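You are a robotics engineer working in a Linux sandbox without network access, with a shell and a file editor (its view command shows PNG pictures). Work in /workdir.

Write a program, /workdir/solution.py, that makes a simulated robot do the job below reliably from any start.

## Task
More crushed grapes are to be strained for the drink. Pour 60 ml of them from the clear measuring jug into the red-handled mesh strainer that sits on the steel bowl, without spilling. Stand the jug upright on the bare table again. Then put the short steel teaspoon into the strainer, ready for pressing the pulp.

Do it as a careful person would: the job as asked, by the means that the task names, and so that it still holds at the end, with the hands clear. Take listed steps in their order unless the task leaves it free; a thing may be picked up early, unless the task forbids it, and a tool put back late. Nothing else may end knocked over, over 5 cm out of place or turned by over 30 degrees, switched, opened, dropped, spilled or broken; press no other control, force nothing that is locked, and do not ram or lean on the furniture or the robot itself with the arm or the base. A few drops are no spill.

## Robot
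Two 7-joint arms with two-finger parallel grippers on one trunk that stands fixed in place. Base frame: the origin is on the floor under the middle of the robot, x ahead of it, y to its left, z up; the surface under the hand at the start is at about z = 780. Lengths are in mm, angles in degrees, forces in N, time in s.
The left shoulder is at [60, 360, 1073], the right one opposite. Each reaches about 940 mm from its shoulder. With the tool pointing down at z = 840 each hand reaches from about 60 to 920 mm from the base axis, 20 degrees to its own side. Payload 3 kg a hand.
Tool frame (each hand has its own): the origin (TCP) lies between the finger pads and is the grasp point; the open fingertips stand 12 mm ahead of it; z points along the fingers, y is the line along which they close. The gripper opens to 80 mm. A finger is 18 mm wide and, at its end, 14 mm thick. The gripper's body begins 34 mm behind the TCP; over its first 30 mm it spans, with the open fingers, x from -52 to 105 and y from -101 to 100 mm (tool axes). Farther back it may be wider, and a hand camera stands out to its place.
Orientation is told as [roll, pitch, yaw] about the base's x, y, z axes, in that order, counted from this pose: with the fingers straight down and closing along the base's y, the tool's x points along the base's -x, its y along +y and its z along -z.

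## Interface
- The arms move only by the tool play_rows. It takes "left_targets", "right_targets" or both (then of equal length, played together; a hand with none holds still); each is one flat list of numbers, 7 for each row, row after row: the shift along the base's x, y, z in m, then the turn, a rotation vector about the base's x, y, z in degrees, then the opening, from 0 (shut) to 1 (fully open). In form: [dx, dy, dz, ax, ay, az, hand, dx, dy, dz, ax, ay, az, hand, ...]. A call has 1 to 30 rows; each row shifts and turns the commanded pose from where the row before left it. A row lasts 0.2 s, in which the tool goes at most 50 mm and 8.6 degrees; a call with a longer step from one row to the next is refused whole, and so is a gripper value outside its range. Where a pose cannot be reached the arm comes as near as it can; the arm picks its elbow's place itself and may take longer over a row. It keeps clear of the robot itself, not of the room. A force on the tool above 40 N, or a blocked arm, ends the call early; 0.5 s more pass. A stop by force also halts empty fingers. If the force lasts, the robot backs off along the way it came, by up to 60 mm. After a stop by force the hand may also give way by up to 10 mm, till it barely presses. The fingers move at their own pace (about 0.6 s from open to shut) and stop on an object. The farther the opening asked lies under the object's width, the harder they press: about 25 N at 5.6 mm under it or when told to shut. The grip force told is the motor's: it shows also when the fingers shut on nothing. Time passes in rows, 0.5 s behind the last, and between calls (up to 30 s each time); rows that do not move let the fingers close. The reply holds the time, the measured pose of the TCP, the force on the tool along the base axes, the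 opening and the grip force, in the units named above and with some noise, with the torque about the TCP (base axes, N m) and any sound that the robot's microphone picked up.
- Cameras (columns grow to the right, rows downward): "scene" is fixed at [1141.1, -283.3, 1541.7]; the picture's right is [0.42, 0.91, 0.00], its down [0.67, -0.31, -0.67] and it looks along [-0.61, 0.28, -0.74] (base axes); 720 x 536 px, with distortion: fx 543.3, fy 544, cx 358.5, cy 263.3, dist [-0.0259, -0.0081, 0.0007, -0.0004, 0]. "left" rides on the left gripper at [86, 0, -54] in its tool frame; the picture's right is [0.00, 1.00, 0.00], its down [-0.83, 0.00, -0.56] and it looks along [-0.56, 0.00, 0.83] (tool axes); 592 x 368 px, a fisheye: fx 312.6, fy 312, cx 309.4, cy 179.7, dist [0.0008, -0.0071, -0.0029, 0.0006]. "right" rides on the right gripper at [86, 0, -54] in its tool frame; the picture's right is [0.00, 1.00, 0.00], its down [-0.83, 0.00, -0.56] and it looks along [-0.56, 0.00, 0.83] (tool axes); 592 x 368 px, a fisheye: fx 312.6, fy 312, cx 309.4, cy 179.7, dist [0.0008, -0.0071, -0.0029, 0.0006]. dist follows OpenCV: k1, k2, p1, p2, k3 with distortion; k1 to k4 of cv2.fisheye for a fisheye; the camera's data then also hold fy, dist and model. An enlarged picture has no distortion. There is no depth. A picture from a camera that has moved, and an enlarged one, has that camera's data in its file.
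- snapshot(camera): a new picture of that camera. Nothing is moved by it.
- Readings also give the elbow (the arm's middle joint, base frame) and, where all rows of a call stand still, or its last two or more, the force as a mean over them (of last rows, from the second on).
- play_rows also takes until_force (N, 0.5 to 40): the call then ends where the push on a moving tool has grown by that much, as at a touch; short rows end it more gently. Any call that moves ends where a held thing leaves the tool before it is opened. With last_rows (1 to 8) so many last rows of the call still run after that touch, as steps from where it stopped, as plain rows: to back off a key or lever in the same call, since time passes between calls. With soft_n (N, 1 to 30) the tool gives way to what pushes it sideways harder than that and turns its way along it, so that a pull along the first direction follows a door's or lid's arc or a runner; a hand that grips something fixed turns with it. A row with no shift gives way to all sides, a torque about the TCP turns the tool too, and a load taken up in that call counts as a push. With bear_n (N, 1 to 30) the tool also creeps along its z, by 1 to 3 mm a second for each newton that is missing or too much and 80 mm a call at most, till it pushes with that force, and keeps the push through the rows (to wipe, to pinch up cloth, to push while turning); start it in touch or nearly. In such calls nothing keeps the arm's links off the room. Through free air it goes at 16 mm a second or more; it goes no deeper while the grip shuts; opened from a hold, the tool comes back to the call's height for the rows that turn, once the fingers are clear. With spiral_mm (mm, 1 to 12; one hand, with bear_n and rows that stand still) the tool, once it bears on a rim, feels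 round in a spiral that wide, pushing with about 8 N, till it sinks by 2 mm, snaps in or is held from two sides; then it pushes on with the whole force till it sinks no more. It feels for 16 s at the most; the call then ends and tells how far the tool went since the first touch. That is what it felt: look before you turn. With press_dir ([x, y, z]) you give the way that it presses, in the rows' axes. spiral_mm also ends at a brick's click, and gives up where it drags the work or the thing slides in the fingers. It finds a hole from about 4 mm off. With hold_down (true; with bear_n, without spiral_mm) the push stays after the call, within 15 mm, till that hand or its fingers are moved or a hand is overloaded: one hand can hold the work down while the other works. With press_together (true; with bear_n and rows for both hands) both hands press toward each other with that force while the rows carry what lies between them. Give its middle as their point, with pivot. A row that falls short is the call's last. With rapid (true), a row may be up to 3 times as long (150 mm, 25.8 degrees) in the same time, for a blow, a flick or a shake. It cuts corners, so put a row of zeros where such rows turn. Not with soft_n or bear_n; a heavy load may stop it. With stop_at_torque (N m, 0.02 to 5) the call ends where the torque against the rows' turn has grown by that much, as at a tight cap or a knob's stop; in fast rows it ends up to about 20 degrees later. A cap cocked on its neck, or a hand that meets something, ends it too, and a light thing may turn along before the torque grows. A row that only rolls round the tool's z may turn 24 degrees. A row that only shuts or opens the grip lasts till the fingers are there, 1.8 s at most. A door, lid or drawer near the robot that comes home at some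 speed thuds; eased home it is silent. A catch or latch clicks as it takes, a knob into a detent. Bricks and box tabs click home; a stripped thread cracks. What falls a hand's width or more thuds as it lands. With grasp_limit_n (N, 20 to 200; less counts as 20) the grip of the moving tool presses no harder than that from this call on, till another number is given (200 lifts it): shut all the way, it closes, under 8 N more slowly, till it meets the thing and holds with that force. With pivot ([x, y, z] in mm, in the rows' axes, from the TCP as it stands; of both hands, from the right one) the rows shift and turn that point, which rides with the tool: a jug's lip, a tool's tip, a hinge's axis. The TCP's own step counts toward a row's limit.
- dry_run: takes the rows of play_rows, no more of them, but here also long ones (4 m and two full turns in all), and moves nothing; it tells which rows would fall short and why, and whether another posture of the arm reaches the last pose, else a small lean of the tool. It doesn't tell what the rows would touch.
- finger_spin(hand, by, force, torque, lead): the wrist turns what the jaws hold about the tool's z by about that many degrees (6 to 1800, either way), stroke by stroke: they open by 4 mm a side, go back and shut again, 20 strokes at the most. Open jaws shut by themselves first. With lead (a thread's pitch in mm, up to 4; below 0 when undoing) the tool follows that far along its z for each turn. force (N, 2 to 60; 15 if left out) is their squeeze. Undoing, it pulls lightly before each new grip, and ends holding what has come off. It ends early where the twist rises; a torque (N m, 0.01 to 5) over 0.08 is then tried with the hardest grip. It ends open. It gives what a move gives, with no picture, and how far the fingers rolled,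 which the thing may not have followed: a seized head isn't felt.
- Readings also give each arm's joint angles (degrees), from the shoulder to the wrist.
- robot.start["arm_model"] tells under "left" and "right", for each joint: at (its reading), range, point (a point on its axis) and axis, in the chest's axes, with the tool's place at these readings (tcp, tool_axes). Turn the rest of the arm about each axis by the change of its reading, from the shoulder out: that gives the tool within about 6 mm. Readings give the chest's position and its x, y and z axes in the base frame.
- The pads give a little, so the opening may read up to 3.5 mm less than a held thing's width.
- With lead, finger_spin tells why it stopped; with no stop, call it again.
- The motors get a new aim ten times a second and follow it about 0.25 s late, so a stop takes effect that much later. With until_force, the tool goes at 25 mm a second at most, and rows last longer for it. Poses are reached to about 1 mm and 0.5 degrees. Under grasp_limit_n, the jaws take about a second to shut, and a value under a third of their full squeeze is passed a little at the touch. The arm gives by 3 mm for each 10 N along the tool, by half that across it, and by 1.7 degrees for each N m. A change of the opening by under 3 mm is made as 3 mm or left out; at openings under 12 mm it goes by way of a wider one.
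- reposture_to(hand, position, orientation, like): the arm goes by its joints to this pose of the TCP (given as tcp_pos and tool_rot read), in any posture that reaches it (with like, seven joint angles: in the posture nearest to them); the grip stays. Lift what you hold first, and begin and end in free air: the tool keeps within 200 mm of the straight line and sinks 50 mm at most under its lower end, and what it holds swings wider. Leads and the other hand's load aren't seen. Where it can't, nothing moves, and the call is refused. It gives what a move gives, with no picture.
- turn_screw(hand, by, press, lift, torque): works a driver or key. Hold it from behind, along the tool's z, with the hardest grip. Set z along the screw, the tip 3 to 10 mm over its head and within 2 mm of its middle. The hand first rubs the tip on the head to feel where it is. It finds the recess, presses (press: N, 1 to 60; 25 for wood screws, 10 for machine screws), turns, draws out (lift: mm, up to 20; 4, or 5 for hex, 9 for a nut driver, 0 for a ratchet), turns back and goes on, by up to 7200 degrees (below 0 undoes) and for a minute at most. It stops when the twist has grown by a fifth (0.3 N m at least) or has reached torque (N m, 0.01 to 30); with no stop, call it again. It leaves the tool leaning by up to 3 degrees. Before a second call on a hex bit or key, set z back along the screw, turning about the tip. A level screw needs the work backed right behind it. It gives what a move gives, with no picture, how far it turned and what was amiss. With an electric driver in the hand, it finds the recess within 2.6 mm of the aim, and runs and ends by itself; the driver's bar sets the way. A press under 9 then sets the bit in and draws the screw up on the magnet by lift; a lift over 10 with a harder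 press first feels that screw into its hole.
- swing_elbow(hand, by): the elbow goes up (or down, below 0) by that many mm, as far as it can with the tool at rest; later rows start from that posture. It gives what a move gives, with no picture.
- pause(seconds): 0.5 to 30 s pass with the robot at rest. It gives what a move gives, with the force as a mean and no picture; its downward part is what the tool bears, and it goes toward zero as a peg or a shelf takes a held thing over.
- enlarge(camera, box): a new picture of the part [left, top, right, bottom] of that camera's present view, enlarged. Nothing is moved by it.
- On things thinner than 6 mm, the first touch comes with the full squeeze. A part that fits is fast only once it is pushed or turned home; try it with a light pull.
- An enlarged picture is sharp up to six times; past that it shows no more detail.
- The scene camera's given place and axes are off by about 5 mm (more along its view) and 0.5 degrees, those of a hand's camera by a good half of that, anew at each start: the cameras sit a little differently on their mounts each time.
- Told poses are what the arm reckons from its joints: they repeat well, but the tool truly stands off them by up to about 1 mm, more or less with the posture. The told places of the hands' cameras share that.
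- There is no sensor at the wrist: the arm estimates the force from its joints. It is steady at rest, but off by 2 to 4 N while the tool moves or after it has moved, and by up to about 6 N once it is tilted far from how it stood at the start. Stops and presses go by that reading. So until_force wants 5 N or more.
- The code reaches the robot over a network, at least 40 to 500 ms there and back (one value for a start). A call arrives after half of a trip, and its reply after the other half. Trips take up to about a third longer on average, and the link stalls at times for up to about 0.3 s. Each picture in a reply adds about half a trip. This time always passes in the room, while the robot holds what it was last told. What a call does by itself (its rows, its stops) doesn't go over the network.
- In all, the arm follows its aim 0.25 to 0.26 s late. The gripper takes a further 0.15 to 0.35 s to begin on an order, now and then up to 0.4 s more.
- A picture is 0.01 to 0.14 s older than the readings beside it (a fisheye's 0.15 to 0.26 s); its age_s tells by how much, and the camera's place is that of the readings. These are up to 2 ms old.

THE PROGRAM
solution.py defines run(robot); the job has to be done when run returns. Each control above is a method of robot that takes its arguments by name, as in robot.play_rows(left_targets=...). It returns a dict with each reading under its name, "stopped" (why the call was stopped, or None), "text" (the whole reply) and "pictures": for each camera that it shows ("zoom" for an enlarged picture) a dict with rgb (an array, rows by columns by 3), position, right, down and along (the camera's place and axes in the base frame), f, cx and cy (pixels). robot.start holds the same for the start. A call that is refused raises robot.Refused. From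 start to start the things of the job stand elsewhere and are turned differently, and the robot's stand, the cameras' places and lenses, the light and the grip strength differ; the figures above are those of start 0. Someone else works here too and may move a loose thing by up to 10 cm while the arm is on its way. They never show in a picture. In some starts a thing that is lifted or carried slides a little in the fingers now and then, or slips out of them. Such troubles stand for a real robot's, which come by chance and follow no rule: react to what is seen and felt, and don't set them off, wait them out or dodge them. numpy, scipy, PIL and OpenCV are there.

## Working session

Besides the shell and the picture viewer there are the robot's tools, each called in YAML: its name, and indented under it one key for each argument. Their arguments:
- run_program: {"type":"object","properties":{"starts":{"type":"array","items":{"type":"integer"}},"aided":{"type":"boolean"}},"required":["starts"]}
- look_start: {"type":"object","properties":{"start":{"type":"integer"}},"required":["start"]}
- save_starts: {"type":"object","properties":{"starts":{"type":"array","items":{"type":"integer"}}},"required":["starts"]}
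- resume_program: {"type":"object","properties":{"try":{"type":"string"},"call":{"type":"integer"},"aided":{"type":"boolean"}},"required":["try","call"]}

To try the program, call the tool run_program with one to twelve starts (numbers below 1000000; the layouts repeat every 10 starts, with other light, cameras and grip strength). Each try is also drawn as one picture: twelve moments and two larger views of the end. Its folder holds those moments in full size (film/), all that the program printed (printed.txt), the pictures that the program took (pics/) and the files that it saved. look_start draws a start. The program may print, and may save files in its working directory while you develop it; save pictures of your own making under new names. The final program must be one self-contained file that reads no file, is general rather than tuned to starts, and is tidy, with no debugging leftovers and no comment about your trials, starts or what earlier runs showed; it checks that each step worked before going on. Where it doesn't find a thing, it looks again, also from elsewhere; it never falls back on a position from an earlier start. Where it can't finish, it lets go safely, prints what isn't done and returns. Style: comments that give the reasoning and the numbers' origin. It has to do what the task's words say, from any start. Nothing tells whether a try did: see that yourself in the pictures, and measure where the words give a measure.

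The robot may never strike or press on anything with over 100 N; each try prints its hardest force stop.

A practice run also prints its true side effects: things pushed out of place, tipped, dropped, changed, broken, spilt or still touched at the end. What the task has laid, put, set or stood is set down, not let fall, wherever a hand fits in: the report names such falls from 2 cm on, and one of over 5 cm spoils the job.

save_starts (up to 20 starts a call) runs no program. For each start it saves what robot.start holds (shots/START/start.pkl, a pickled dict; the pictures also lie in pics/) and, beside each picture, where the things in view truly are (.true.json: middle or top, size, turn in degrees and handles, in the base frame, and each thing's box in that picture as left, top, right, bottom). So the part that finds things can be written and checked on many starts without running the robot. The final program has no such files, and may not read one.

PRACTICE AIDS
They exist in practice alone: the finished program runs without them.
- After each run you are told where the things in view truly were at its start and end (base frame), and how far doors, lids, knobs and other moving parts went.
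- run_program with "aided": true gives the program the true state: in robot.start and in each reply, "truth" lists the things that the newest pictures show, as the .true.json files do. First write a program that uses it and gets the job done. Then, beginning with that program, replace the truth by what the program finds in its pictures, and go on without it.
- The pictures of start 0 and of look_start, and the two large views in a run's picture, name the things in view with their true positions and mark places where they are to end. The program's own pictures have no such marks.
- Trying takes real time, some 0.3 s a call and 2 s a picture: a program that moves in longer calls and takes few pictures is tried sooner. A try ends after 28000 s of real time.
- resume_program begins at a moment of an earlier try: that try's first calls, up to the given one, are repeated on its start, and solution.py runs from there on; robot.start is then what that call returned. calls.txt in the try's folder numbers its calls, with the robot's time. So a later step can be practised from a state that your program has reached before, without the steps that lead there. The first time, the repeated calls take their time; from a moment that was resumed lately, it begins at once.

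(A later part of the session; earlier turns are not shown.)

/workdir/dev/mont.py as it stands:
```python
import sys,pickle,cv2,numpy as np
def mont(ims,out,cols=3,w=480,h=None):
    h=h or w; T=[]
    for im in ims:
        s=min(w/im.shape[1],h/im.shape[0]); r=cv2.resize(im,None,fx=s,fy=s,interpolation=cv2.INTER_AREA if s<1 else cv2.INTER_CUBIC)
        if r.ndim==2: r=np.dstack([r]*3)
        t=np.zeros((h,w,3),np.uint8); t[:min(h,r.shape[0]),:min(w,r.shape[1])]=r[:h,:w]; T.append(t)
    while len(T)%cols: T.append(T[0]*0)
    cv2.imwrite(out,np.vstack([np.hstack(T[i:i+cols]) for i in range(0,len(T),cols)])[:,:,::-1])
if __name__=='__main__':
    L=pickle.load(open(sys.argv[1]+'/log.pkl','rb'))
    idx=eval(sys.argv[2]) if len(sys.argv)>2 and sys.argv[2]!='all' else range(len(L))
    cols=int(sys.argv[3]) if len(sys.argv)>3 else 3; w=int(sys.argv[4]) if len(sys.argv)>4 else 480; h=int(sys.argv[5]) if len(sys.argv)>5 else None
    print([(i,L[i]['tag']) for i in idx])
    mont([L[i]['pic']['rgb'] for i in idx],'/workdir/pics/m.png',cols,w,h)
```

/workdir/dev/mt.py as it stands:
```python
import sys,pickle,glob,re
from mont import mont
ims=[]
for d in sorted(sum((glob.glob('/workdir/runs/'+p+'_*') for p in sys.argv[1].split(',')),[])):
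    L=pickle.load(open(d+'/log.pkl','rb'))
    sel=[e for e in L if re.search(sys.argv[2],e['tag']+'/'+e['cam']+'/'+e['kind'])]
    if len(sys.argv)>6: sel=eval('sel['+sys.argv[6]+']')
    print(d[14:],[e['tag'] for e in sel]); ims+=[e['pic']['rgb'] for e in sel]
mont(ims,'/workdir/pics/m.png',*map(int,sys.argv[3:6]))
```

View /workdir/pics/m.png

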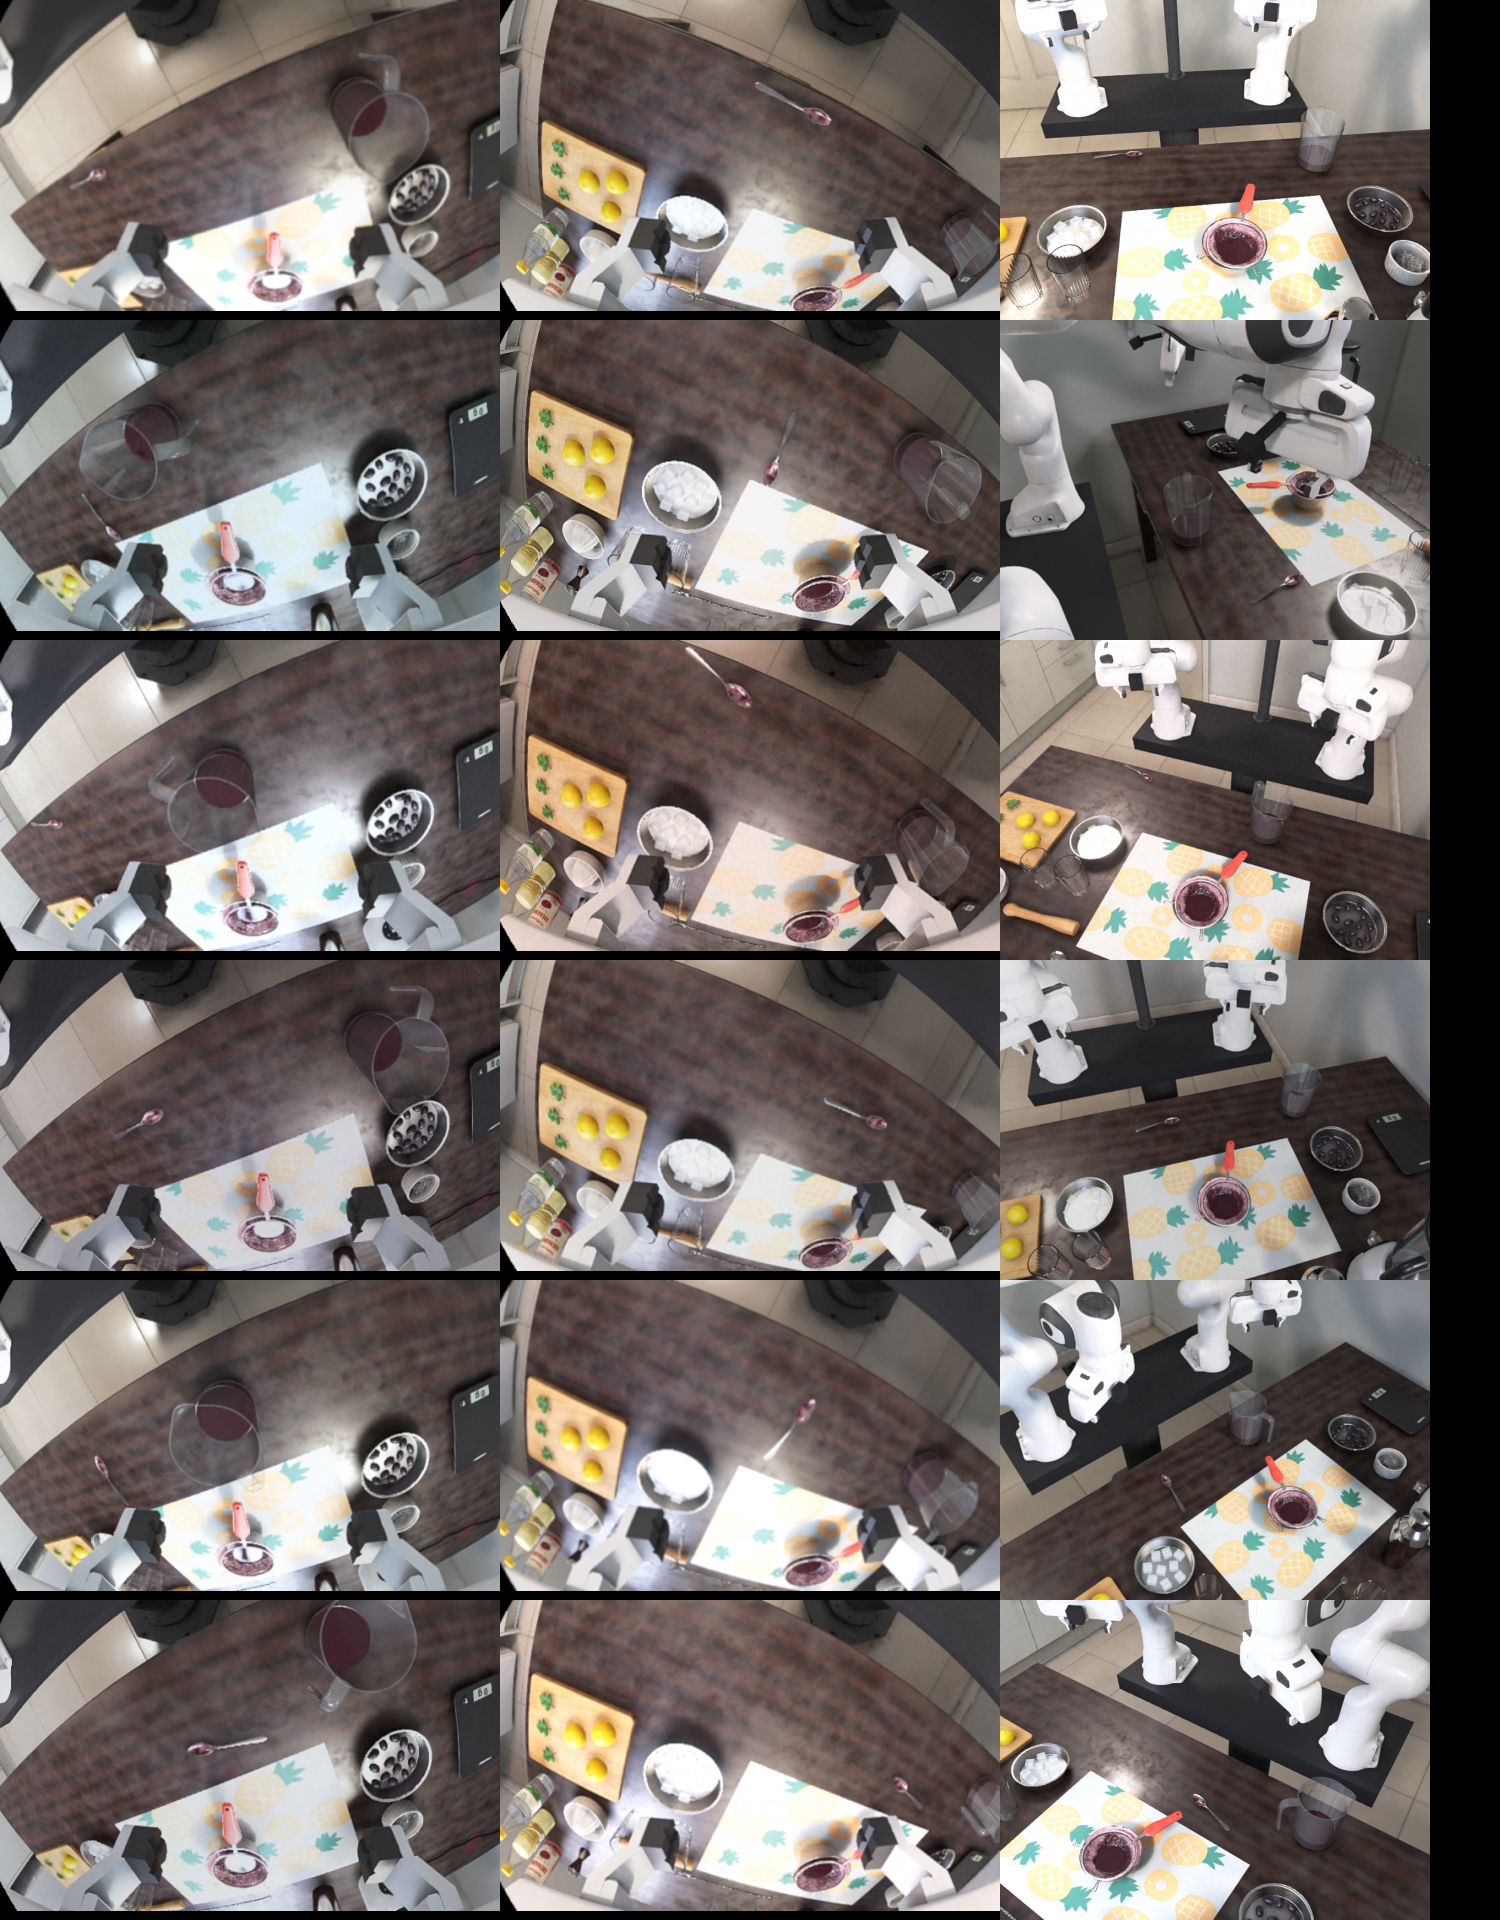

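```bash
cd /workdir; python3 dev/mt.py 014 '^survey jug|jug hover1/left/zoom' 6 300 300 >/dev/null
```

```text
(no output)
```

View /workdir/pics/m.png

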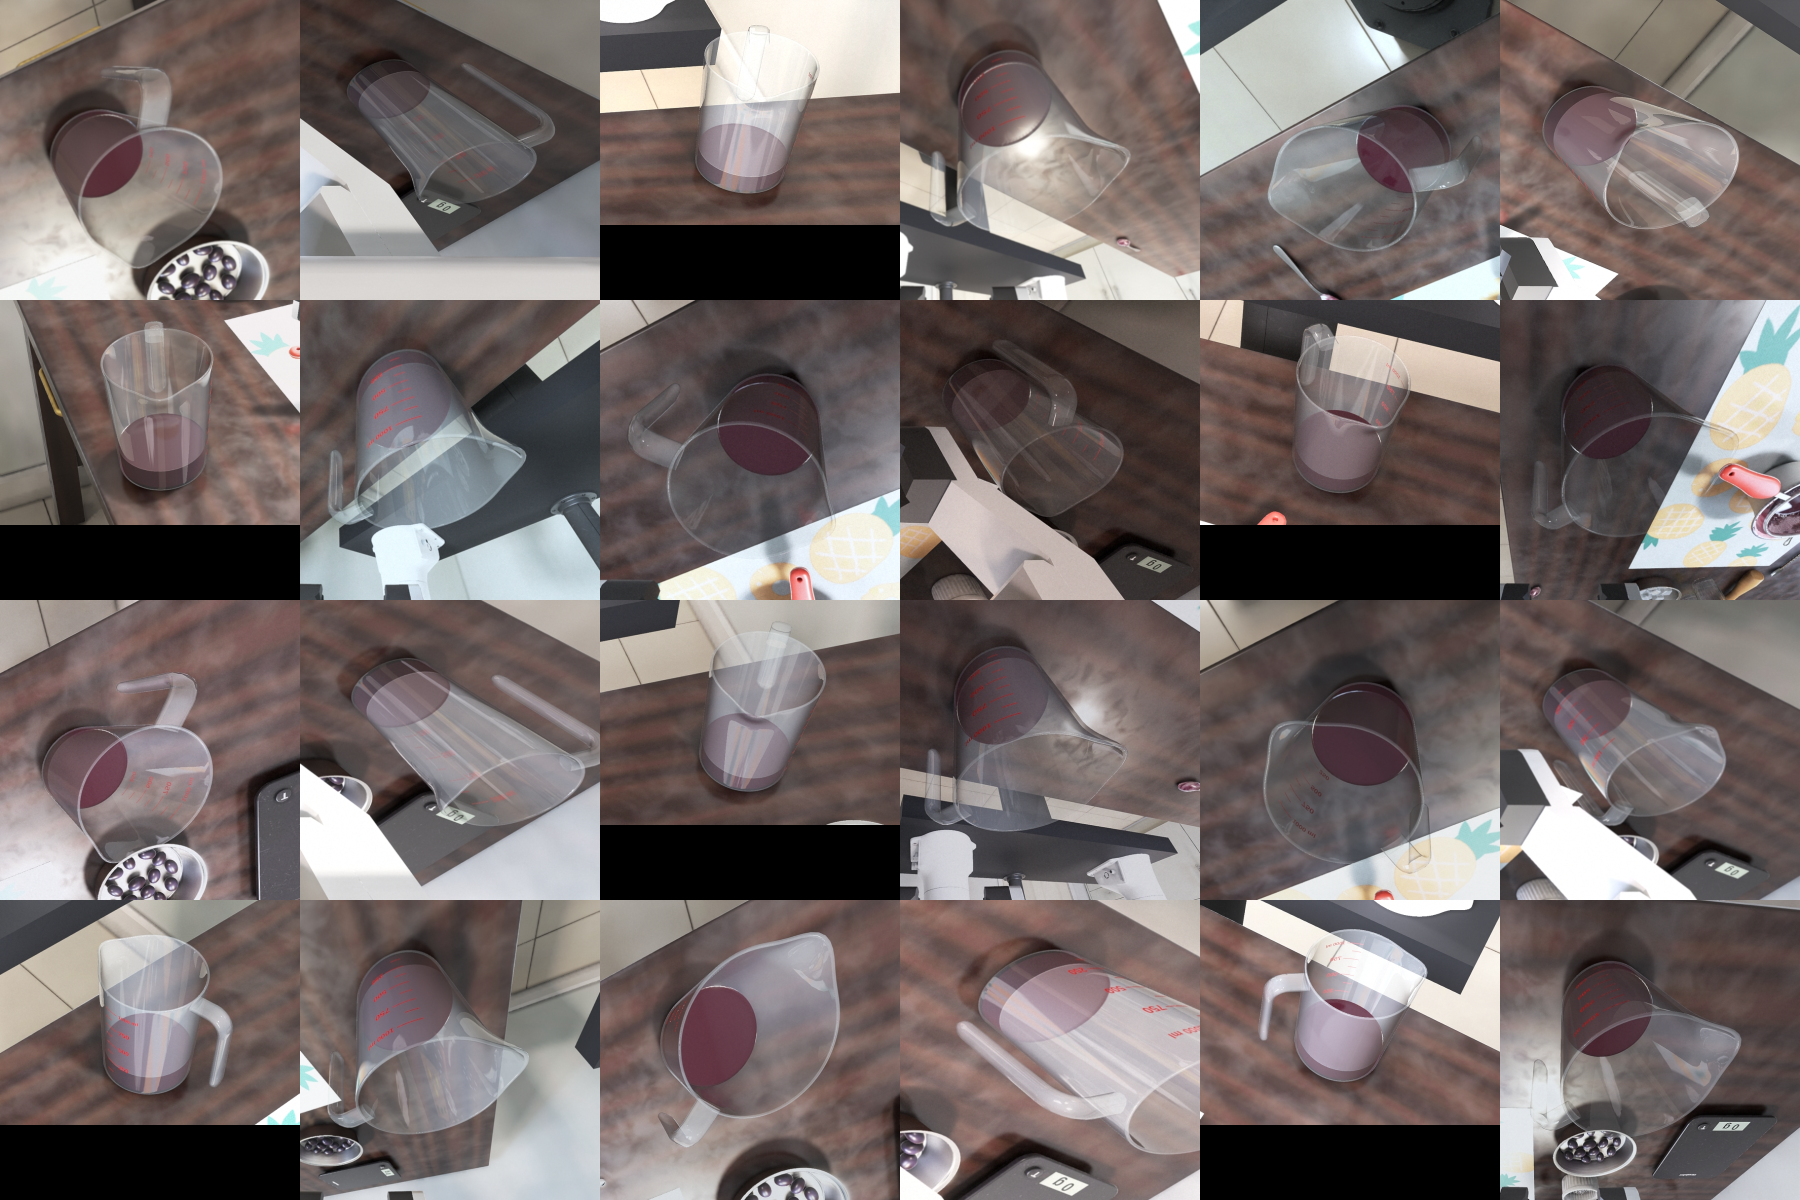

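```bash
cd /workdir && ls && ls src dev runs && cat src/a_head.py src/b_arm.py src/c_view.py
```

```text
dev
pics
runs
shots
solution.py
src
start0
dev:
base.py
d1.py
e1.py
e2.py
e3.py
e4.py
e5.py
e6.py
e7.py
e8.py
e9.py
k1.py
k2.py
k3.py
k4.py
k5.py
lib.py
mont.py
mt.py
p1.py
p2.py
pr.sh
rect.py
s1.py
s2.py
s3.py
s4.py
s5.py
s6.py
v1.py

runs:
002_start4
003_start14
004_start4
005_start4
006_start4
007_start4
008_start4
009_start4
010_start4
011_start4
012_start4
013_start0
014_start1
014_start16
014_start2
014_start3
014_start5
014_start8
015_start0
015_start1
015_start10
015_start11
015_start13
015_start20
015_start3
015_start4

src:
a_head.py
b_arm.py
c_view.py
"""Pour 60 ml of crushed grapes from the jug into the strainer, stand the jug
on the bare table and lay the teaspoon into the strainer.

Things are found by fitting their outlines to the pictures. One hand pours
while the camera of the other reads the level of the pulp in the strainer.
Lengths are in mm, angles in degrees; a pose is a 4 x 4 matrix.
"""
import itertools
import time

import cv2
import numpy as np
from numpy.linalg import inv, norm
from scipy.spatial.transform import Rotation

AMOUNT = 60.0      # ml, from the task
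TABLE = 780.0      # height of the table, from the robot's description
UP = np.array([0.0, 0.0, 1.0])
DOWN = np.diag([-1.0, 1.0, -1.0, 1.0])   # the tool at roll = pitch = yaw = 0


class Setback(Exception):
    """A step did not work; the text tells what was seen or felt."""


# ------------------------------------------------------------------ poses

def shift(x=0.0, y=0.0, z=0.0):
    """A translation; arrays give a stack of poses."""
    offset = np.stack(np.broadcast_arrays(x, y, z), -1)
    pose = np.tile(np.eye(4), offset.shape[:-1] + (1, 1))
    pose[..., :3, 3] = offset
    return pose


def turn(axis, degrees):
    """A rotation about 'x', 'y' or 'z'; an array gives a stack of poses."""
    angle = np.radians(degrees)
    i, j = {'x': (1, 2), 'y': (2, 0), 'z': (0, 1)}[axis]
    pose = np.tile(np.eye(4), np.shape(angle) + (1, 1))
    pose[..., i, i] = pose[..., j, j] = np.cos(angle)
    pose[..., j, i], pose[..., i, j] = np.sin(angle), -np.sin(angle)
    return pose


def compose(position, rotation):
    pose = shift(*position)
    pose[:3, :3] = rotation.as_matrix()
    return pose


def origin(pose):
    return pose[..., :3, 3]


def carry(pose, points):
    """Points (n, 3) of a thing's own frame, in the frame that holds the pose(s)."""
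    return points @ np.swapaxes(pose[..., :3, :3], -1, -2) + pose[..., None, :3, 3]


def unit(vectors):
    return vectors / np.maximum(norm(vectors, axis=-1, keepdims=True), 1e-9)


def bearing(vector):
    return np.degrees(np.arctan2(vector[1], vector[0]))


def wrap(degrees):
    return (degrees + 180) % 360 - 180


def polar(radius, degrees, height=0.0):
    angle = np.radians(degrees)
    return np.stack(np.broadcast_arrays(radius * np.cos(angle), radius * np.sin(angle), height), -1)


def difference(a, b):
    """The shift and the rotation vector (base axes) that lead from pose a to pose b."""
    return origin(b) - origin(a), Rotation.from_matrix(b[:3, :3] @ a[:3, :3].T).as_rotvec(degrees=True)


def line(a, b, mm, degrees, yaw=0.0):
    """Poses from a to b in even steps; on the way the tool swings by yaw about the vertical."""
    move, rest = origin(b) - origin(a), difference(a, turn('z', -yaw) @ b)[1]
    count = max(1, int(np.ceil(max(norm(move) / mm, (norm(rest) + abs(yaw)) / degrees))))
    first = Rotation.from_matrix(a[:3, :3])
    return [compose(origin(a) + t * move, Rotation.from_rotvec(t * yaw * UP, degrees=True)
                    * Rotation.from_rotvec(t * rest, degrees=True) * first)
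            for t in np.arange(1, count + 1) / count]


# ------------------------------------------------------------------- arms

# Step per row (mm, degrees); the robot allows 50 and 8.6.
BRISK, LADEN, GENTLE, FEELING = (40, 8), (22, 7), (10, 3), (1.5, 1)
AMPLE_ROOM = 25    # degrees to the nearest joint limit
# The hand camera in the tool frame: it looks 34.3 degrees across the fingers.
HAND_CAMERA = shift(86, 0, -54) @ turn('y', -34.3)


def viewpoint(target, distance, heading, elevation):
    """The tool pose from which the hand camera looks down at the target along heading."""
    return (shift(*target) @ turn('z', heading) @ turn('y', elevation - 90) @ DOWN
            @ shift(z=-distance) @ inv(HAND_CAMERA))


class Arm:
    """One arm with its gripper. Its kinematic model serves to choose between grasps and ways."""

    def __init__(self, robot, name, readings):
        self.robot, self.name, self.readings = robot, name, readings
        self.side = 1 if name == 'left' else -1
        self.opening = 80.0
        model = robot.start['arm_model'][name]
        chest = compose(robot.start['chest position'], Rotation.from_matrix(robot.start['chest axes']).inv())
        self.zero = np.radians(model['at'])
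        # At the end of the last joint's range the robot swings its elbow, which yields 20 degrees more.
        self.low, self.high = np.radians(model['range'] + np.outer(np.eye(7)[6], [-20, 20])).T
        self.points = carry(chest, np.array(model['point']))
        self.axes = unit(np.array(model['axis'])) @ chest[:3, :3].T
        self.tool = chest @ compose(model['tcp'], Rotation.from_matrix(model['tool_axes']).inv())
        self.shoulder = self.points[0]
        # High over the table and out to its own side, where it is not in the other arm's way.
        self.rest = shift(*self.shoulder + [340, 170 * self.side, 120]) @ turn('z', -60 * self.side) @ DOWN

    @property
    def pose(self):
        angles = Rotation.from_euler('xyz', self.readings[self.name + '_tool_rot'], degrees=True)
        return compose(self.readings[self.name + '_tcp_pos'], angles) @ DOWN

    @property
    def width(self):
        return self.readings[self.name + '_gripper_width']

    def _forward(self, joints):
        """The tool's pose and Jacobian; 400 mm, about a link's length, count as one radian."""
        chain, axes, points = np.eye(4), [], []
        turns = Rotation.from_rotvec(self.axes * (joints - self.zero)[:, None]).as_matrix()
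        for axis, point, rotation in zip(self.axes, self.points, turns):
            axes.append(chain[:3, :3] @ axis)
            points.append(chain[:3, :3] @ point + origin(chain))
            chain[:3, :3] = chain[:3, :3] @ rotation
            chain[:3, 3] = points[-1] - chain[:3, :3] @ point
        tool = chain @ self.tool
        return tool, np.hstack([np.cross(axes, origin(tool) - points) / 400, axes]).T

    def _follow(self, joints, path):
        """Damped least squares along a path: the least room left to a joint limit, and the last posture."""
        room = 180.0
        for goal in path:
            for k in range(8):
                tool, jacobian = self._forward(joints)
                move, rotation = difference(tool, goal)
                solve = jacobian.T @ inv(jacobian @ jacobian.T + 1e-3 * np.eye(6))
                # The spare joint backs away from the limits, as the robot's own choice of elbow does.
                ease = -0.3 * (k < 4) * ((2 * joints - self.low - self.high) / (self.high - self.low)) ** 5
                step = ease + solve @ (np.r_[move / 400, np.radians(rotation)] - jacobian @ ease)
                joints = np.clip(joints + np.clip(step, -0.3, 0.3), self.low, self.high)
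            if norm(move) > 2 or norm(rotation) > 1:
                return -1.0, joints
            room = min(room, np.degrees(np.minimum(joints - self.low, self.high - joints).min()))
        return room, joints

    def plan(self, goals, start=None, joints=None):
        """The room to the joint limits on the way through the goals (below 0: out of reach), and the legs of that way.

        The wrist turns less than a full circle, so the long way round is tried where the short one is tight.
        """
        if not goals:
            return 180.0, []
        if start is None:
            start, joints = self.pose, np.radians(self.readings[self.name + '_joint angles'])
        change = goals[0][:3, :3] @ start[:3, :3].T
        short = np.degrees(np.arctan2(change[1, 0] - change[0, 1], change[0, 0] + change[1, 1]))
        ways = []
        for yaw in (short, short - np.copysign(360, short)):
            leg = line(start, goals[0], 80, 20, yaw)
            room, after = self._follow(joints, leg)
            later_room, legs = self.plan(goals[1:], goals[0], after)
            ways.append((min(room, later_room), [leg] + legs))
            if ways[0][0] >= AMPLE_ROOM or abs(short) < 20:
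                break
        return ways[-1] if ways[-1][0] > ways[0][0] + 2 else ways[0]

    def play(self, path, speed, **options):
        """Run through the poses and return why that was stopped, if it was.

        The rows start from the measured pose, which also makes up for any sag under a load.
        """
        poses = [self.pose]
        for goal in path:
            poses += line(poses[-1], goal, *speed)
        steps = [difference(a, b) for a, b in zip(poses, poses[1:])]
        rows = np.array([[*move / 1000, *rotation, self.opening / 80] for move, rotation in steps])
        for part in np.array_split(rows, -(-len(rows) // 30)):
            reply = self.robot.play_rows(**{self.name + '_targets': part.ravel().tolist()}, **options)
            self.readings.update(reply)
            if reply['stopped']:
                return reply['stopped']
        return None

    def go(self, path, speed=BRISK):
        """Run through the poses, and make sure that the hand is at the last one."""
        stopped = self.play(path, speed)
        move, rotation = difference(self.pose, path[-1])
        if stopped or norm(move) > 6 or norm(rotation) > 3:
            raise Setback(f'the {self.name} hand did not get to its place ({stopped or "out of reach"})')

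    def move(self, *goals, speed=BRISK):
        self.go(sum(self.plan(goals)[1], []), speed)

    def feel(self, goal):
        """Creep toward the goal; true if something was met. 6 N is just above the force reading's error."""
        return self.play([goal], FEELING, until_force=6) is not None

    def grip(self, opening):
        """Open or shut, and wait 1.4 s: the fingers take up to 0.75 s to begin and 0.6 s to travel."""
        self.opening = opening
        self.play([self.pose] * 5, GENTLE)


# --------------------------------------------------------------- pictures

class View:
    """A picture with its camera, which can be read at points in space."""

    def __init__(self, picture):
        self.picture = picture
        axes = [picture[name] for name in ('right', 'down', 'along')]
        self.camera = compose(picture['position'], Rotation.from_matrix(axes).inv())
        self.eye = origin(self.camera)
        self.size = np.array(picture['rgb'].shape[1::-1])
        # Logarithms make contrasts independent of the light; the 25 tames the grain in the dark.
        self.colour = np.log(picture['rgb'].astype(np.float32) + 25)
        self.grey = self.colour.mean(2)

    def pixels(self, points, camera=None):
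        camera = self.camera if camera is None else camera
        x, y, z = np.moveaxis(((points - origin(camera)) @ camera[:3, :3]).astype(np.float32), -1, 0)
        lens, k = self.picture, self.picture.get('dist')
        if lens.get('model') == 'fisheye':
            radius = np.hypot(x, y) + 1e-6
            angle = np.arctan2(radius, z)
            scale = angle * np.polyval(np.float32([*k[::-1], 1]), angle * angle) / radius
            u, v = x * scale, y * scale
        else:
            u, v = x / np.maximum(z, 1), y / np.maximum(z, 1)
            if k is not None:
                square = np.minimum(u * u + v * v, 2)   # the polynomial folds back far outside the picture
                scale = np.polyval(np.float32([k[4], k[1], k[0], 1]), square)
                u, v = (u * scale + 2 * k[2] * u * v + k[3] * (square + 2 * u * u),
                        v * scale + 2 * k[3] * u * v + k[2] * (square + 2 * v * v))
        return np.stack([lens['cx'] + lens['f'] * u, lens['cy'] + lens.get('fy', lens['f']) * v], -1)

    def sees(self, points):
        pixels = self.pixels(points)
        return ((pixels > 0) & (pixels < self.size - 1)).all(-1)

    def read(self, layer, points, blur=0.0):
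        """A layer of the picture at the points, blurred by so many mm at their distance."""
        if blur:
            distance = norm(points.reshape(-1, 3)[::7].mean(0) - self.eye)
            layer = cv2.GaussianBlur(layer, (0, 0), max(0.6, blur * self.picture['f'] / distance))
        pixels = self.pixels(points).astype(np.float32).reshape(-1, points.shape[-2], 2)
        values = cv2.remap(layer, pixels, None, cv2.INTER_LINEAR, borderMode=cv2.BORDER_REPLICATE)
        return values.reshape(points.shape[:-1] + layer.shape[2:])

    def across(self, points, tangents):
        """Unit vectors square to a curve and to the line of sight."""
        return unit(np.cross(points - self.eye, tangents))

    def step(self, points, normals, blur):
        """How much brighter the picture is on the normals' side of the points."""
        ahead, behind = self.read(self.grey, np.stack([points + blur * normals, points - blur * normals]), blur)
        return ahead - behind


def climb(score, guess, step, rounds):
    """Maximise a score, which takes many parameter sets at once, on a shrinking grid of 5 values a parameter."""
    grid = np.array(list(itertools.product((0, -1, 1, -2, 2), repeat=len(guess))))
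    for k in range(rounds):
        trials = guess + grid * np.multiply(step, 0.55 ** k)
        scores = score(trials)
        guess = trials[scores.argmax()]
    return guess, scores.max()
```

```bash
cd /workdir && cat dev/p1.py && cat dev/lib.py dev/mt.py dev/pr.sh; nproc; free -g
```

```text
import pickle
# ---- first aided pipeline: gathers pictures
def mouth(v,C):
    out=polar(1,np.arange(0,360,.5)); P=C[...,None,:]+60*out; N=v.across(P,np.cross(UP,out))
    return P-np.maximum(2.3,3.6*(N*out).sum(-1)+3.8*N[...,2])[...,None]*N,N
def rough(g): return np.tanh(abs(g-np.roll(g,1,-1))/.08)
def rim_score(v,C,w):
    P,N=mouth(v,C[0]); P=P+(C-C[0])[:,None]; far=N[:,2]>0
    a,b=rough(v.read(v.grey,np.stack([P[:,far]-w*N[far],P[:,far]+w*N[far]])))
    return (a-b).mean(-1)+.5*np.tanh(v.step(P[:,~far][:,::4],N[~far][::4],w)/.8).mean(-1)
def fit_rim(v,S):
    d=unit(S-v.eye); r=unit(np.cross(d,UP)); B=np.array([r,np.cross(r,d),3*d]); x=np.zeros(3)
    for w,st in ((2,3.),(1,1.2),(.5,.5)):
        x,sc=climb(lambda X:rim_score(v,S+X@B,w),x,st,3)
    return S+x@B,sc
def pool(v,S,X,w=.6):
    out=polar(1,bearing(S-v.eye)+np.arange(-120,120,.7)); P=S+X[:,0,None,None]*out+X[:,1,None,None]*UP; N=v.across(P,np.cross(UP,out))
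    t=(S[2]-P[...,2:])/(v.eye[2]-P[...,2:]); vis=norm((P+t*(v.eye-P)-S)[...,:2],axis=-1)<53
    a,b=rough(v.read(v.grey,np.stack([P+w*N,P-w*N])))
    return ((a-b)*vis).sum(-1)/np.maximum(vis.sum(-1),100)
LZ=np.arange(-32,-6,.2); LR=np.interp(LZ,[-36,-25,-18,-15,-10,-4],[21,35.5,43.5,46.5,50.8,55]); LV=np.cumsum(np.pi*LR**2*.2)/1000
def level(v,S):
    s=pool(v,S,np.c_[LR,LZ],.8); k=np.convolve(s,np.ones(5)/5,'same').argmax(); return LV[k],s[k]
def jug_grasp(s,lean,z=123): return turn('z',-33.75*s)@shift(58.6-(145-z)*.063,0,z)@turn('y',3.6)@turn('z',90*s)@DOWN@turn('y',-lean)
def spoon_grasp(lean): return shift(28,0,1)@DOWN@turn('y',lean)@shift(9,0,-12)
def pouring(S,az,t):
    h=max(32,22+143*np.cos(np.radians(t))-21*np.sin(np.radians(t)))
    return shift(*S)@turn('z',az+180)@shift(6,0,h)@turn('y',-t)@shift(71,0,-143)
class Job:
    def __init__(s,robot):
        s.robot=robot; s.rd=dict(robot.start); s.arms=[Arm(robot,n,s.rd) for n in ('left','right')]; s.log=[]; s.T={}
        s.first={n:View(p) for n,p in robot.start['pictures'].items()}; s.mount={a.name:inv(a.pose)@s.first[a.name].camera for a in s.arms}
        s.note(robot.start)
    def note(s,r):
        t=r.get('truth'); t=t.get('things',t) if isinstance(t,dict) else t
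        s.T.update({x['name']:x for x in t if x['name'] in ('measuring jug','mesh strainer','teaspoon')})
    def keep(s,tag,cam,r,k):
        s.note(r); s.log.append(dict(tag=tag,cam=cam,kind=k,pic=r['pictures'][k],truth=dict(s.T),time=s.rd['time'],pose={a.name:a.pose for a in s.arms})); return View(r['pictures'][k])
    def snap(s,cam,tag): return s.keep(tag,cam,s.robot.snapshot(camera=cam),cam)
    def zoom(s,cam,P,rad,tag):
        v=s.first[cam]; c=v.camera if cam=='scene' else s.arms[cam=='right'].pose@s.mount[cam]
        d=unit(P-origin(c)); r=unit(np.cross(d,c[:3,1])); uv=v.pixels(P+polar(rad,np.arange(0,360,30))@np.array([r,np.cross(r,d),d]),c)
        lo,hi=np.clip(uv.min(0),0,v.size),np.clip(uv.max(0),0,v.size)
        if (hi-lo).min()<20: return None
        return s.keep(tag,cam,s.robot.enlarge(camera=cam,box=[int(x) for x in (*lo,*hi)]),'zoom')
    def jug(s):
        t=s.T['measuring jug']; return shift(*t['centre'][:2],780)@turn('z',t['yaw'])@shift(-15)
    def spoon(s):
        t=s.T['teaspoon']; return shift(*t['centre'][:2],780)@turn('z',t['yaw'])
    def S(s):
        t=s.T['mesh strainer']; return np.array([*t['centre'][:2],848])-polar(61.5,t['yaw']+270)
    def rel(s,a,name,tag):
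        t=s.T[name]; I=inv(a.pose)
        print(' ',tag,round(s.rd['time']),'w',a.width,s.rd[a.name+'_gripper_force'],carry(I,np.array([t['centre']]+t.get('handles',[]))).round().astype(int).tolist(),'tilt',t['tilt'],np.round(s.rd[a.name+'_joint angles']).astype(int).tolist())
    def survey(s,names):
        for a in s.arms:
            a.opening=80; a.move(viewpoint((540,a.side*200,780),480,-a.side*25,64))
        for c in ('left','right','scene'): s.snap(c,'survey')
        for n in names:
            P,r={'jug':lambda:(origin(s.jug())+72*UP,125),'spoon':lambda:(origin(s.spoon()),95),'strainer':lambda:(s.S(),90)}[n]()
            for c in ('left','right','scene'): s.zoom(c,P,r,'survey '+n)
    def run(s):
        s.survey(['jug','spoon','strainer']); a,o=s.arms
        for k in range(5):
            J=s.jug(); S=s.S(); best=(-9,)
            o.move(o.rest)
            for lean in (22,12,32):
                G=jug_grasp(1,lean); g=J@G
                r1,legs=a.plan([g@shift(z=-130),g,shift(z=95)@g])
                r2,az=max((a.plan([pouring(S,az,t)@G for t in (45,75,105)])[0],az) for az in bearing(S-a.shoulder)+np.array([100,110]))
                if min(r1,r2,15)>best[0]: best=(min(r1,r2,15),lean,G,az,legs,r1,r2)
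            _,lean,G,az,legs,r1,r2=best; print('jug lean',lean,'az',round(az),'room',round(r1),round(r2))
            a.opening=28; a.go(legs[0]); s.snap(a.name,'jug hover1'); s.zoom(a.name,origin(J)+100*UP,115,'jug hover1')
            if norm(origin(s.jug())-origin(J))<10:
                a.move(J@G@shift(z=-55),speed=LADEN); s.snap(a.name,'jug hover2')
            if norm(origin(s.jug())-origin(J))>10:
                print('JUG MOVED at',s.log[-1]['tag'],origin(s.jug())-origin(J)); a.move(shift(z=60)@a.pose); s.survey(['jug']); continue
            if a.play([J@G],(5,1),until_force=8): print('BUMP')
            a.grip(0); s.snap(a.name,'jug shut'); s.rel(a,'measuring jug','shut')
            s.rd['truth']=None; st=a.play([shift(z=95)@a.pose],GENTLE)
            if s.rd['truth']: s.note(s.rd); s.rel(a,'measuring jug','nopic')
            s.snap(a.name,'jug lift'); s.rel(a,'measuring jug','lift')
            if not st: break
            print('LOST',st,origin(a.pose)-origin(J@G)); a.grip(28); a.move(J@G@shift(z=-130))
        s.zoom(o.name,S,120,'strainer rest'); S=s.S()
        pass
        P=lambda t:pouring(S,az,t)@G
        a.move(P(45),speed=LADEN); s.snap(a.name,'jug 45'); s.rel(a,'measuring jug','45')
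        a.go([P(t) for t in (50,55,60,65)],GENTLE)
        o.move(viewpoint(S,380,az-45,32)); v=s.zoom(o.name,S-5*UP,75,'pool 65'); C,sc=fit_rim(v,S); V0,ps=level(v,C); print('rim',(C-S).round(1),round(sc,2),'V0',round(V0,1),round(ps,2))
        t=65; V=0; rate=0; t0=s.rd['time']; series=[]
        while t<112 and len(series)<70:
            t+= (5 if t<84 else 2) if V<4 else (1 if rate<2 else 0)
            a.go([P(t)],GENTLE); v=s.zoom(o.name,S-5*UP,75,'pool %d'%t); W,ps=level(v,C); W-=V0
            dt=s.rd['time']-t0; t0=s.rd['time']; rate=(W-V)/dt; V=W; series.append('%.1f:%d:%.0f'%(t0,t,V))
            if V+rate*(1+.4*dt)>60: break
        print(' '.join(series))
        a.go([P(x) for x in np.linspace(t,t-20,5)[1:]],LADEN); print('after',[round(level(s.zoom(o.name,S-5*UP,75,'pool after'),C)[0]-V0,1) for k in range(2)])
        s.snap(a.name,'jug after'); s.rel(a,'measuring jug','after')
        a.go([P(x) for x in np.linspace(t-20,45,6)[1:]],GENTLE); o.move(o.rest); s.snap(o.name,'bare2'); s.snap('scene','bare2')
        a.move(shift(z=95)@J@G,speed=LADEN); a.move(shift(z=38)@J@G,speed=GENTLE); s.snap(a.name,'jug back'); s.rel(a,'measuring jug','back')
        hit=a.feel(shift(z=-6)@J@G); print('down',hit,(origin(a.pose)-origin(J@G)).round(1),s.rd[a.name+'_ft_force'])
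        a.grip(28); a.move(a.pose@shift(z=-130),speed=LADEN); s.snap(a.name,'jug set'); a.move(a.rest)
        for k in range(5):
            pass
            Q=s.spoon(); S=s.S(); best=(-9,)
            for lean in (20,30):
              for a in sorted(s.arms,key=lambda a:norm(a.shoulder-origin(Q))):
                G=spoon_grasp(lean); g=Q@G; r1,legs=a.plan([shift(z=130)@g,g])
                for off in (30,15,45,0):
                    h=bearing(a.shoulder-S)+off*a.side
                    if abs(wrap(h-158))<28: continue
                    D=shift(*S)@turn('z',h)@shift(60,0,8)@turn('y',-15)@shift(-25,0,-5); r2=a.plan([shift(z=80)@D@G,D@G])[0]
                    if min(r1,r2,20)>best[0]: best=(min(r1,r2,20),a,lean,G,D,legs,r1,r2,h)
            _,a,lean,G,D,legs,r1,r2,h=best; o=s.arms[a is s.arms[0]]; print('spoon',a.name,lean,round(h),'room',round(r1),round(r2))
            o.move(o.rest); a.opening=30; a.go(legs[0]); s.snap(a.name,'spoon hover1'); s.zoom(a.name,origin(Q),90,'spoon hover1')
            if norm(origin(s.spoon())-origin(Q))<10:
                a.move(shift(z=25)@Q@G,speed=LADEN); s.snap(a.name,'spoon hover2')
            if norm(origin(s.spoon())-origin(Q))>10:
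                print('SPOON MOVED at',s.log[-1]['tag'],origin(s.spoon())-origin(Q)); a.move(shift(z=150)@Q@G); s.survey(['spoon']); continue
            a.move(shift(z=7)@Q@G,speed=GENTLE); hit=a.feel(shift(z=-7)@Q@G); print('table',hit,(origin(a.pose)-origin(Q@G)).round(1),s.rd[a.name+'_ft_force'],end=' ')
            a.move(shift(z=1)@a.pose); print((origin(a.pose)-origin(Q@G)).round(1),s.rd[a.name+'_ft_force'])
            a.grip(0); s.snap(a.name,'spoon shut'); s.rel(a,'teaspoon','shut')
            st=a.play([shift(z=190)@a.pose],GENTLE); s.snap(a.name,'spoon lift'); s.rel(a,'teaspoon','lift')
            if st or a.width<1: print('LOST',st,origin(a.pose)-origin(Q@G)); a.grip(30); a.move(shift(z=150)@Q@G); continue
            a.move(shift(z=110)@D@G,speed=LADEN); s.snap(a.name,'spoon over'); s.rel(a,'teaspoon','over')
            a.move(shift(z=15)@D@G,speed=GENTLE); hit=a.feel(D@G); s.snap(a.name,'spoon in'); s.rel(a,'teaspoon','in %s'%hit); c0=s.T['teaspoon']['centre']
            a.grip(30); a.move(shift(z=110)@D@G,speed=LADEN); s.snap(a.name,'spoon left'); s.zoom(a.name,S+polar(25,h),100,'spoon left')
            t=s.T['teaspoon']; print('spoon',(c0-S).round(),(t['centre']-S).round(),t['yaw'],t['tilt'],'strainer moved',(s.S()-S).round()); a.move(a.rest); s.zoom('scene',S,120,'end'); break
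def run(robot):
    j=Job(robot); t0=time.time()
    try: j.run()
    except Setback as e: print('SETBACK',e,j.log[-1]['tag'],j.rd['text'][:300])
    finally: pickle.dump(j.log,open('log.pkl','wb')); print('real',round(time.time()-t0),time.ctime(t0)); print(' '*2500)
import pickle,time,sys,json,glob,os
sys.path.insert(0,'/workdir/dev')
from mont import mont
for f in sorted(glob.glob('/workdir/src/[a-x]_*.py')): exec(compile(open(f).read(),f,'exec'))
np.set_printoptions(suppress=True,linewidth=170,legacy='1.25')
def draw(v,sets,s=2,rad=1):
    im=cv2.resize(v.picture['rgb'],None,fx=s,fy=s,interpolation=cv2.INTER_CUBIC)
    for Q,c in zip(sets,[(0,255,0),(255,255,0),(0,255,255),(255,0,255)]*9):
        for u in v.pixels(Q.reshape(-1,3)):
            if abs(u).max()<9000: cv2.circle(im,tuple(int(x) for x in np.round((u+.5)*s-.5)),rad,c,-1)
    return im
import sys,pickle,glob,re
from mont import mont
ims=[]
for d in sorted(sum((glob.glob('/workdir/runs/'+p+'_*') for p in sys.argv[1].split(',')),[])):
    L=pickle.load(open(d+'/log.pkl','rb'))
    sel=[e for e in L if re.search(sys.argv[2],e['tag']+'/'+e['cam']+'/'+e['kind'])]
    if len(sys.argv)>6: sel=eval('sel['+sys.argv[6]+']')
    print(d[14:],[e['tag'] for e in sel]); ims+=[e['pic']['rgb'] for e in sel]
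mont(ims,'/workdir/pics/m.png',*map(int,sys.argv[3:6]))
for d in /workdir/runs/$1*; do echo == ${d##*/}; sed 's/np.float64//g; s/  */ /g; s/, /,/g' $d/printed.txt | grep -v '^ *$' | grep -E "${2:-.}"; done
2
               total        used        free      shared  buff/cache   available
Mem:               3           0           3           0           0           3
Swap:              0           0           0
```

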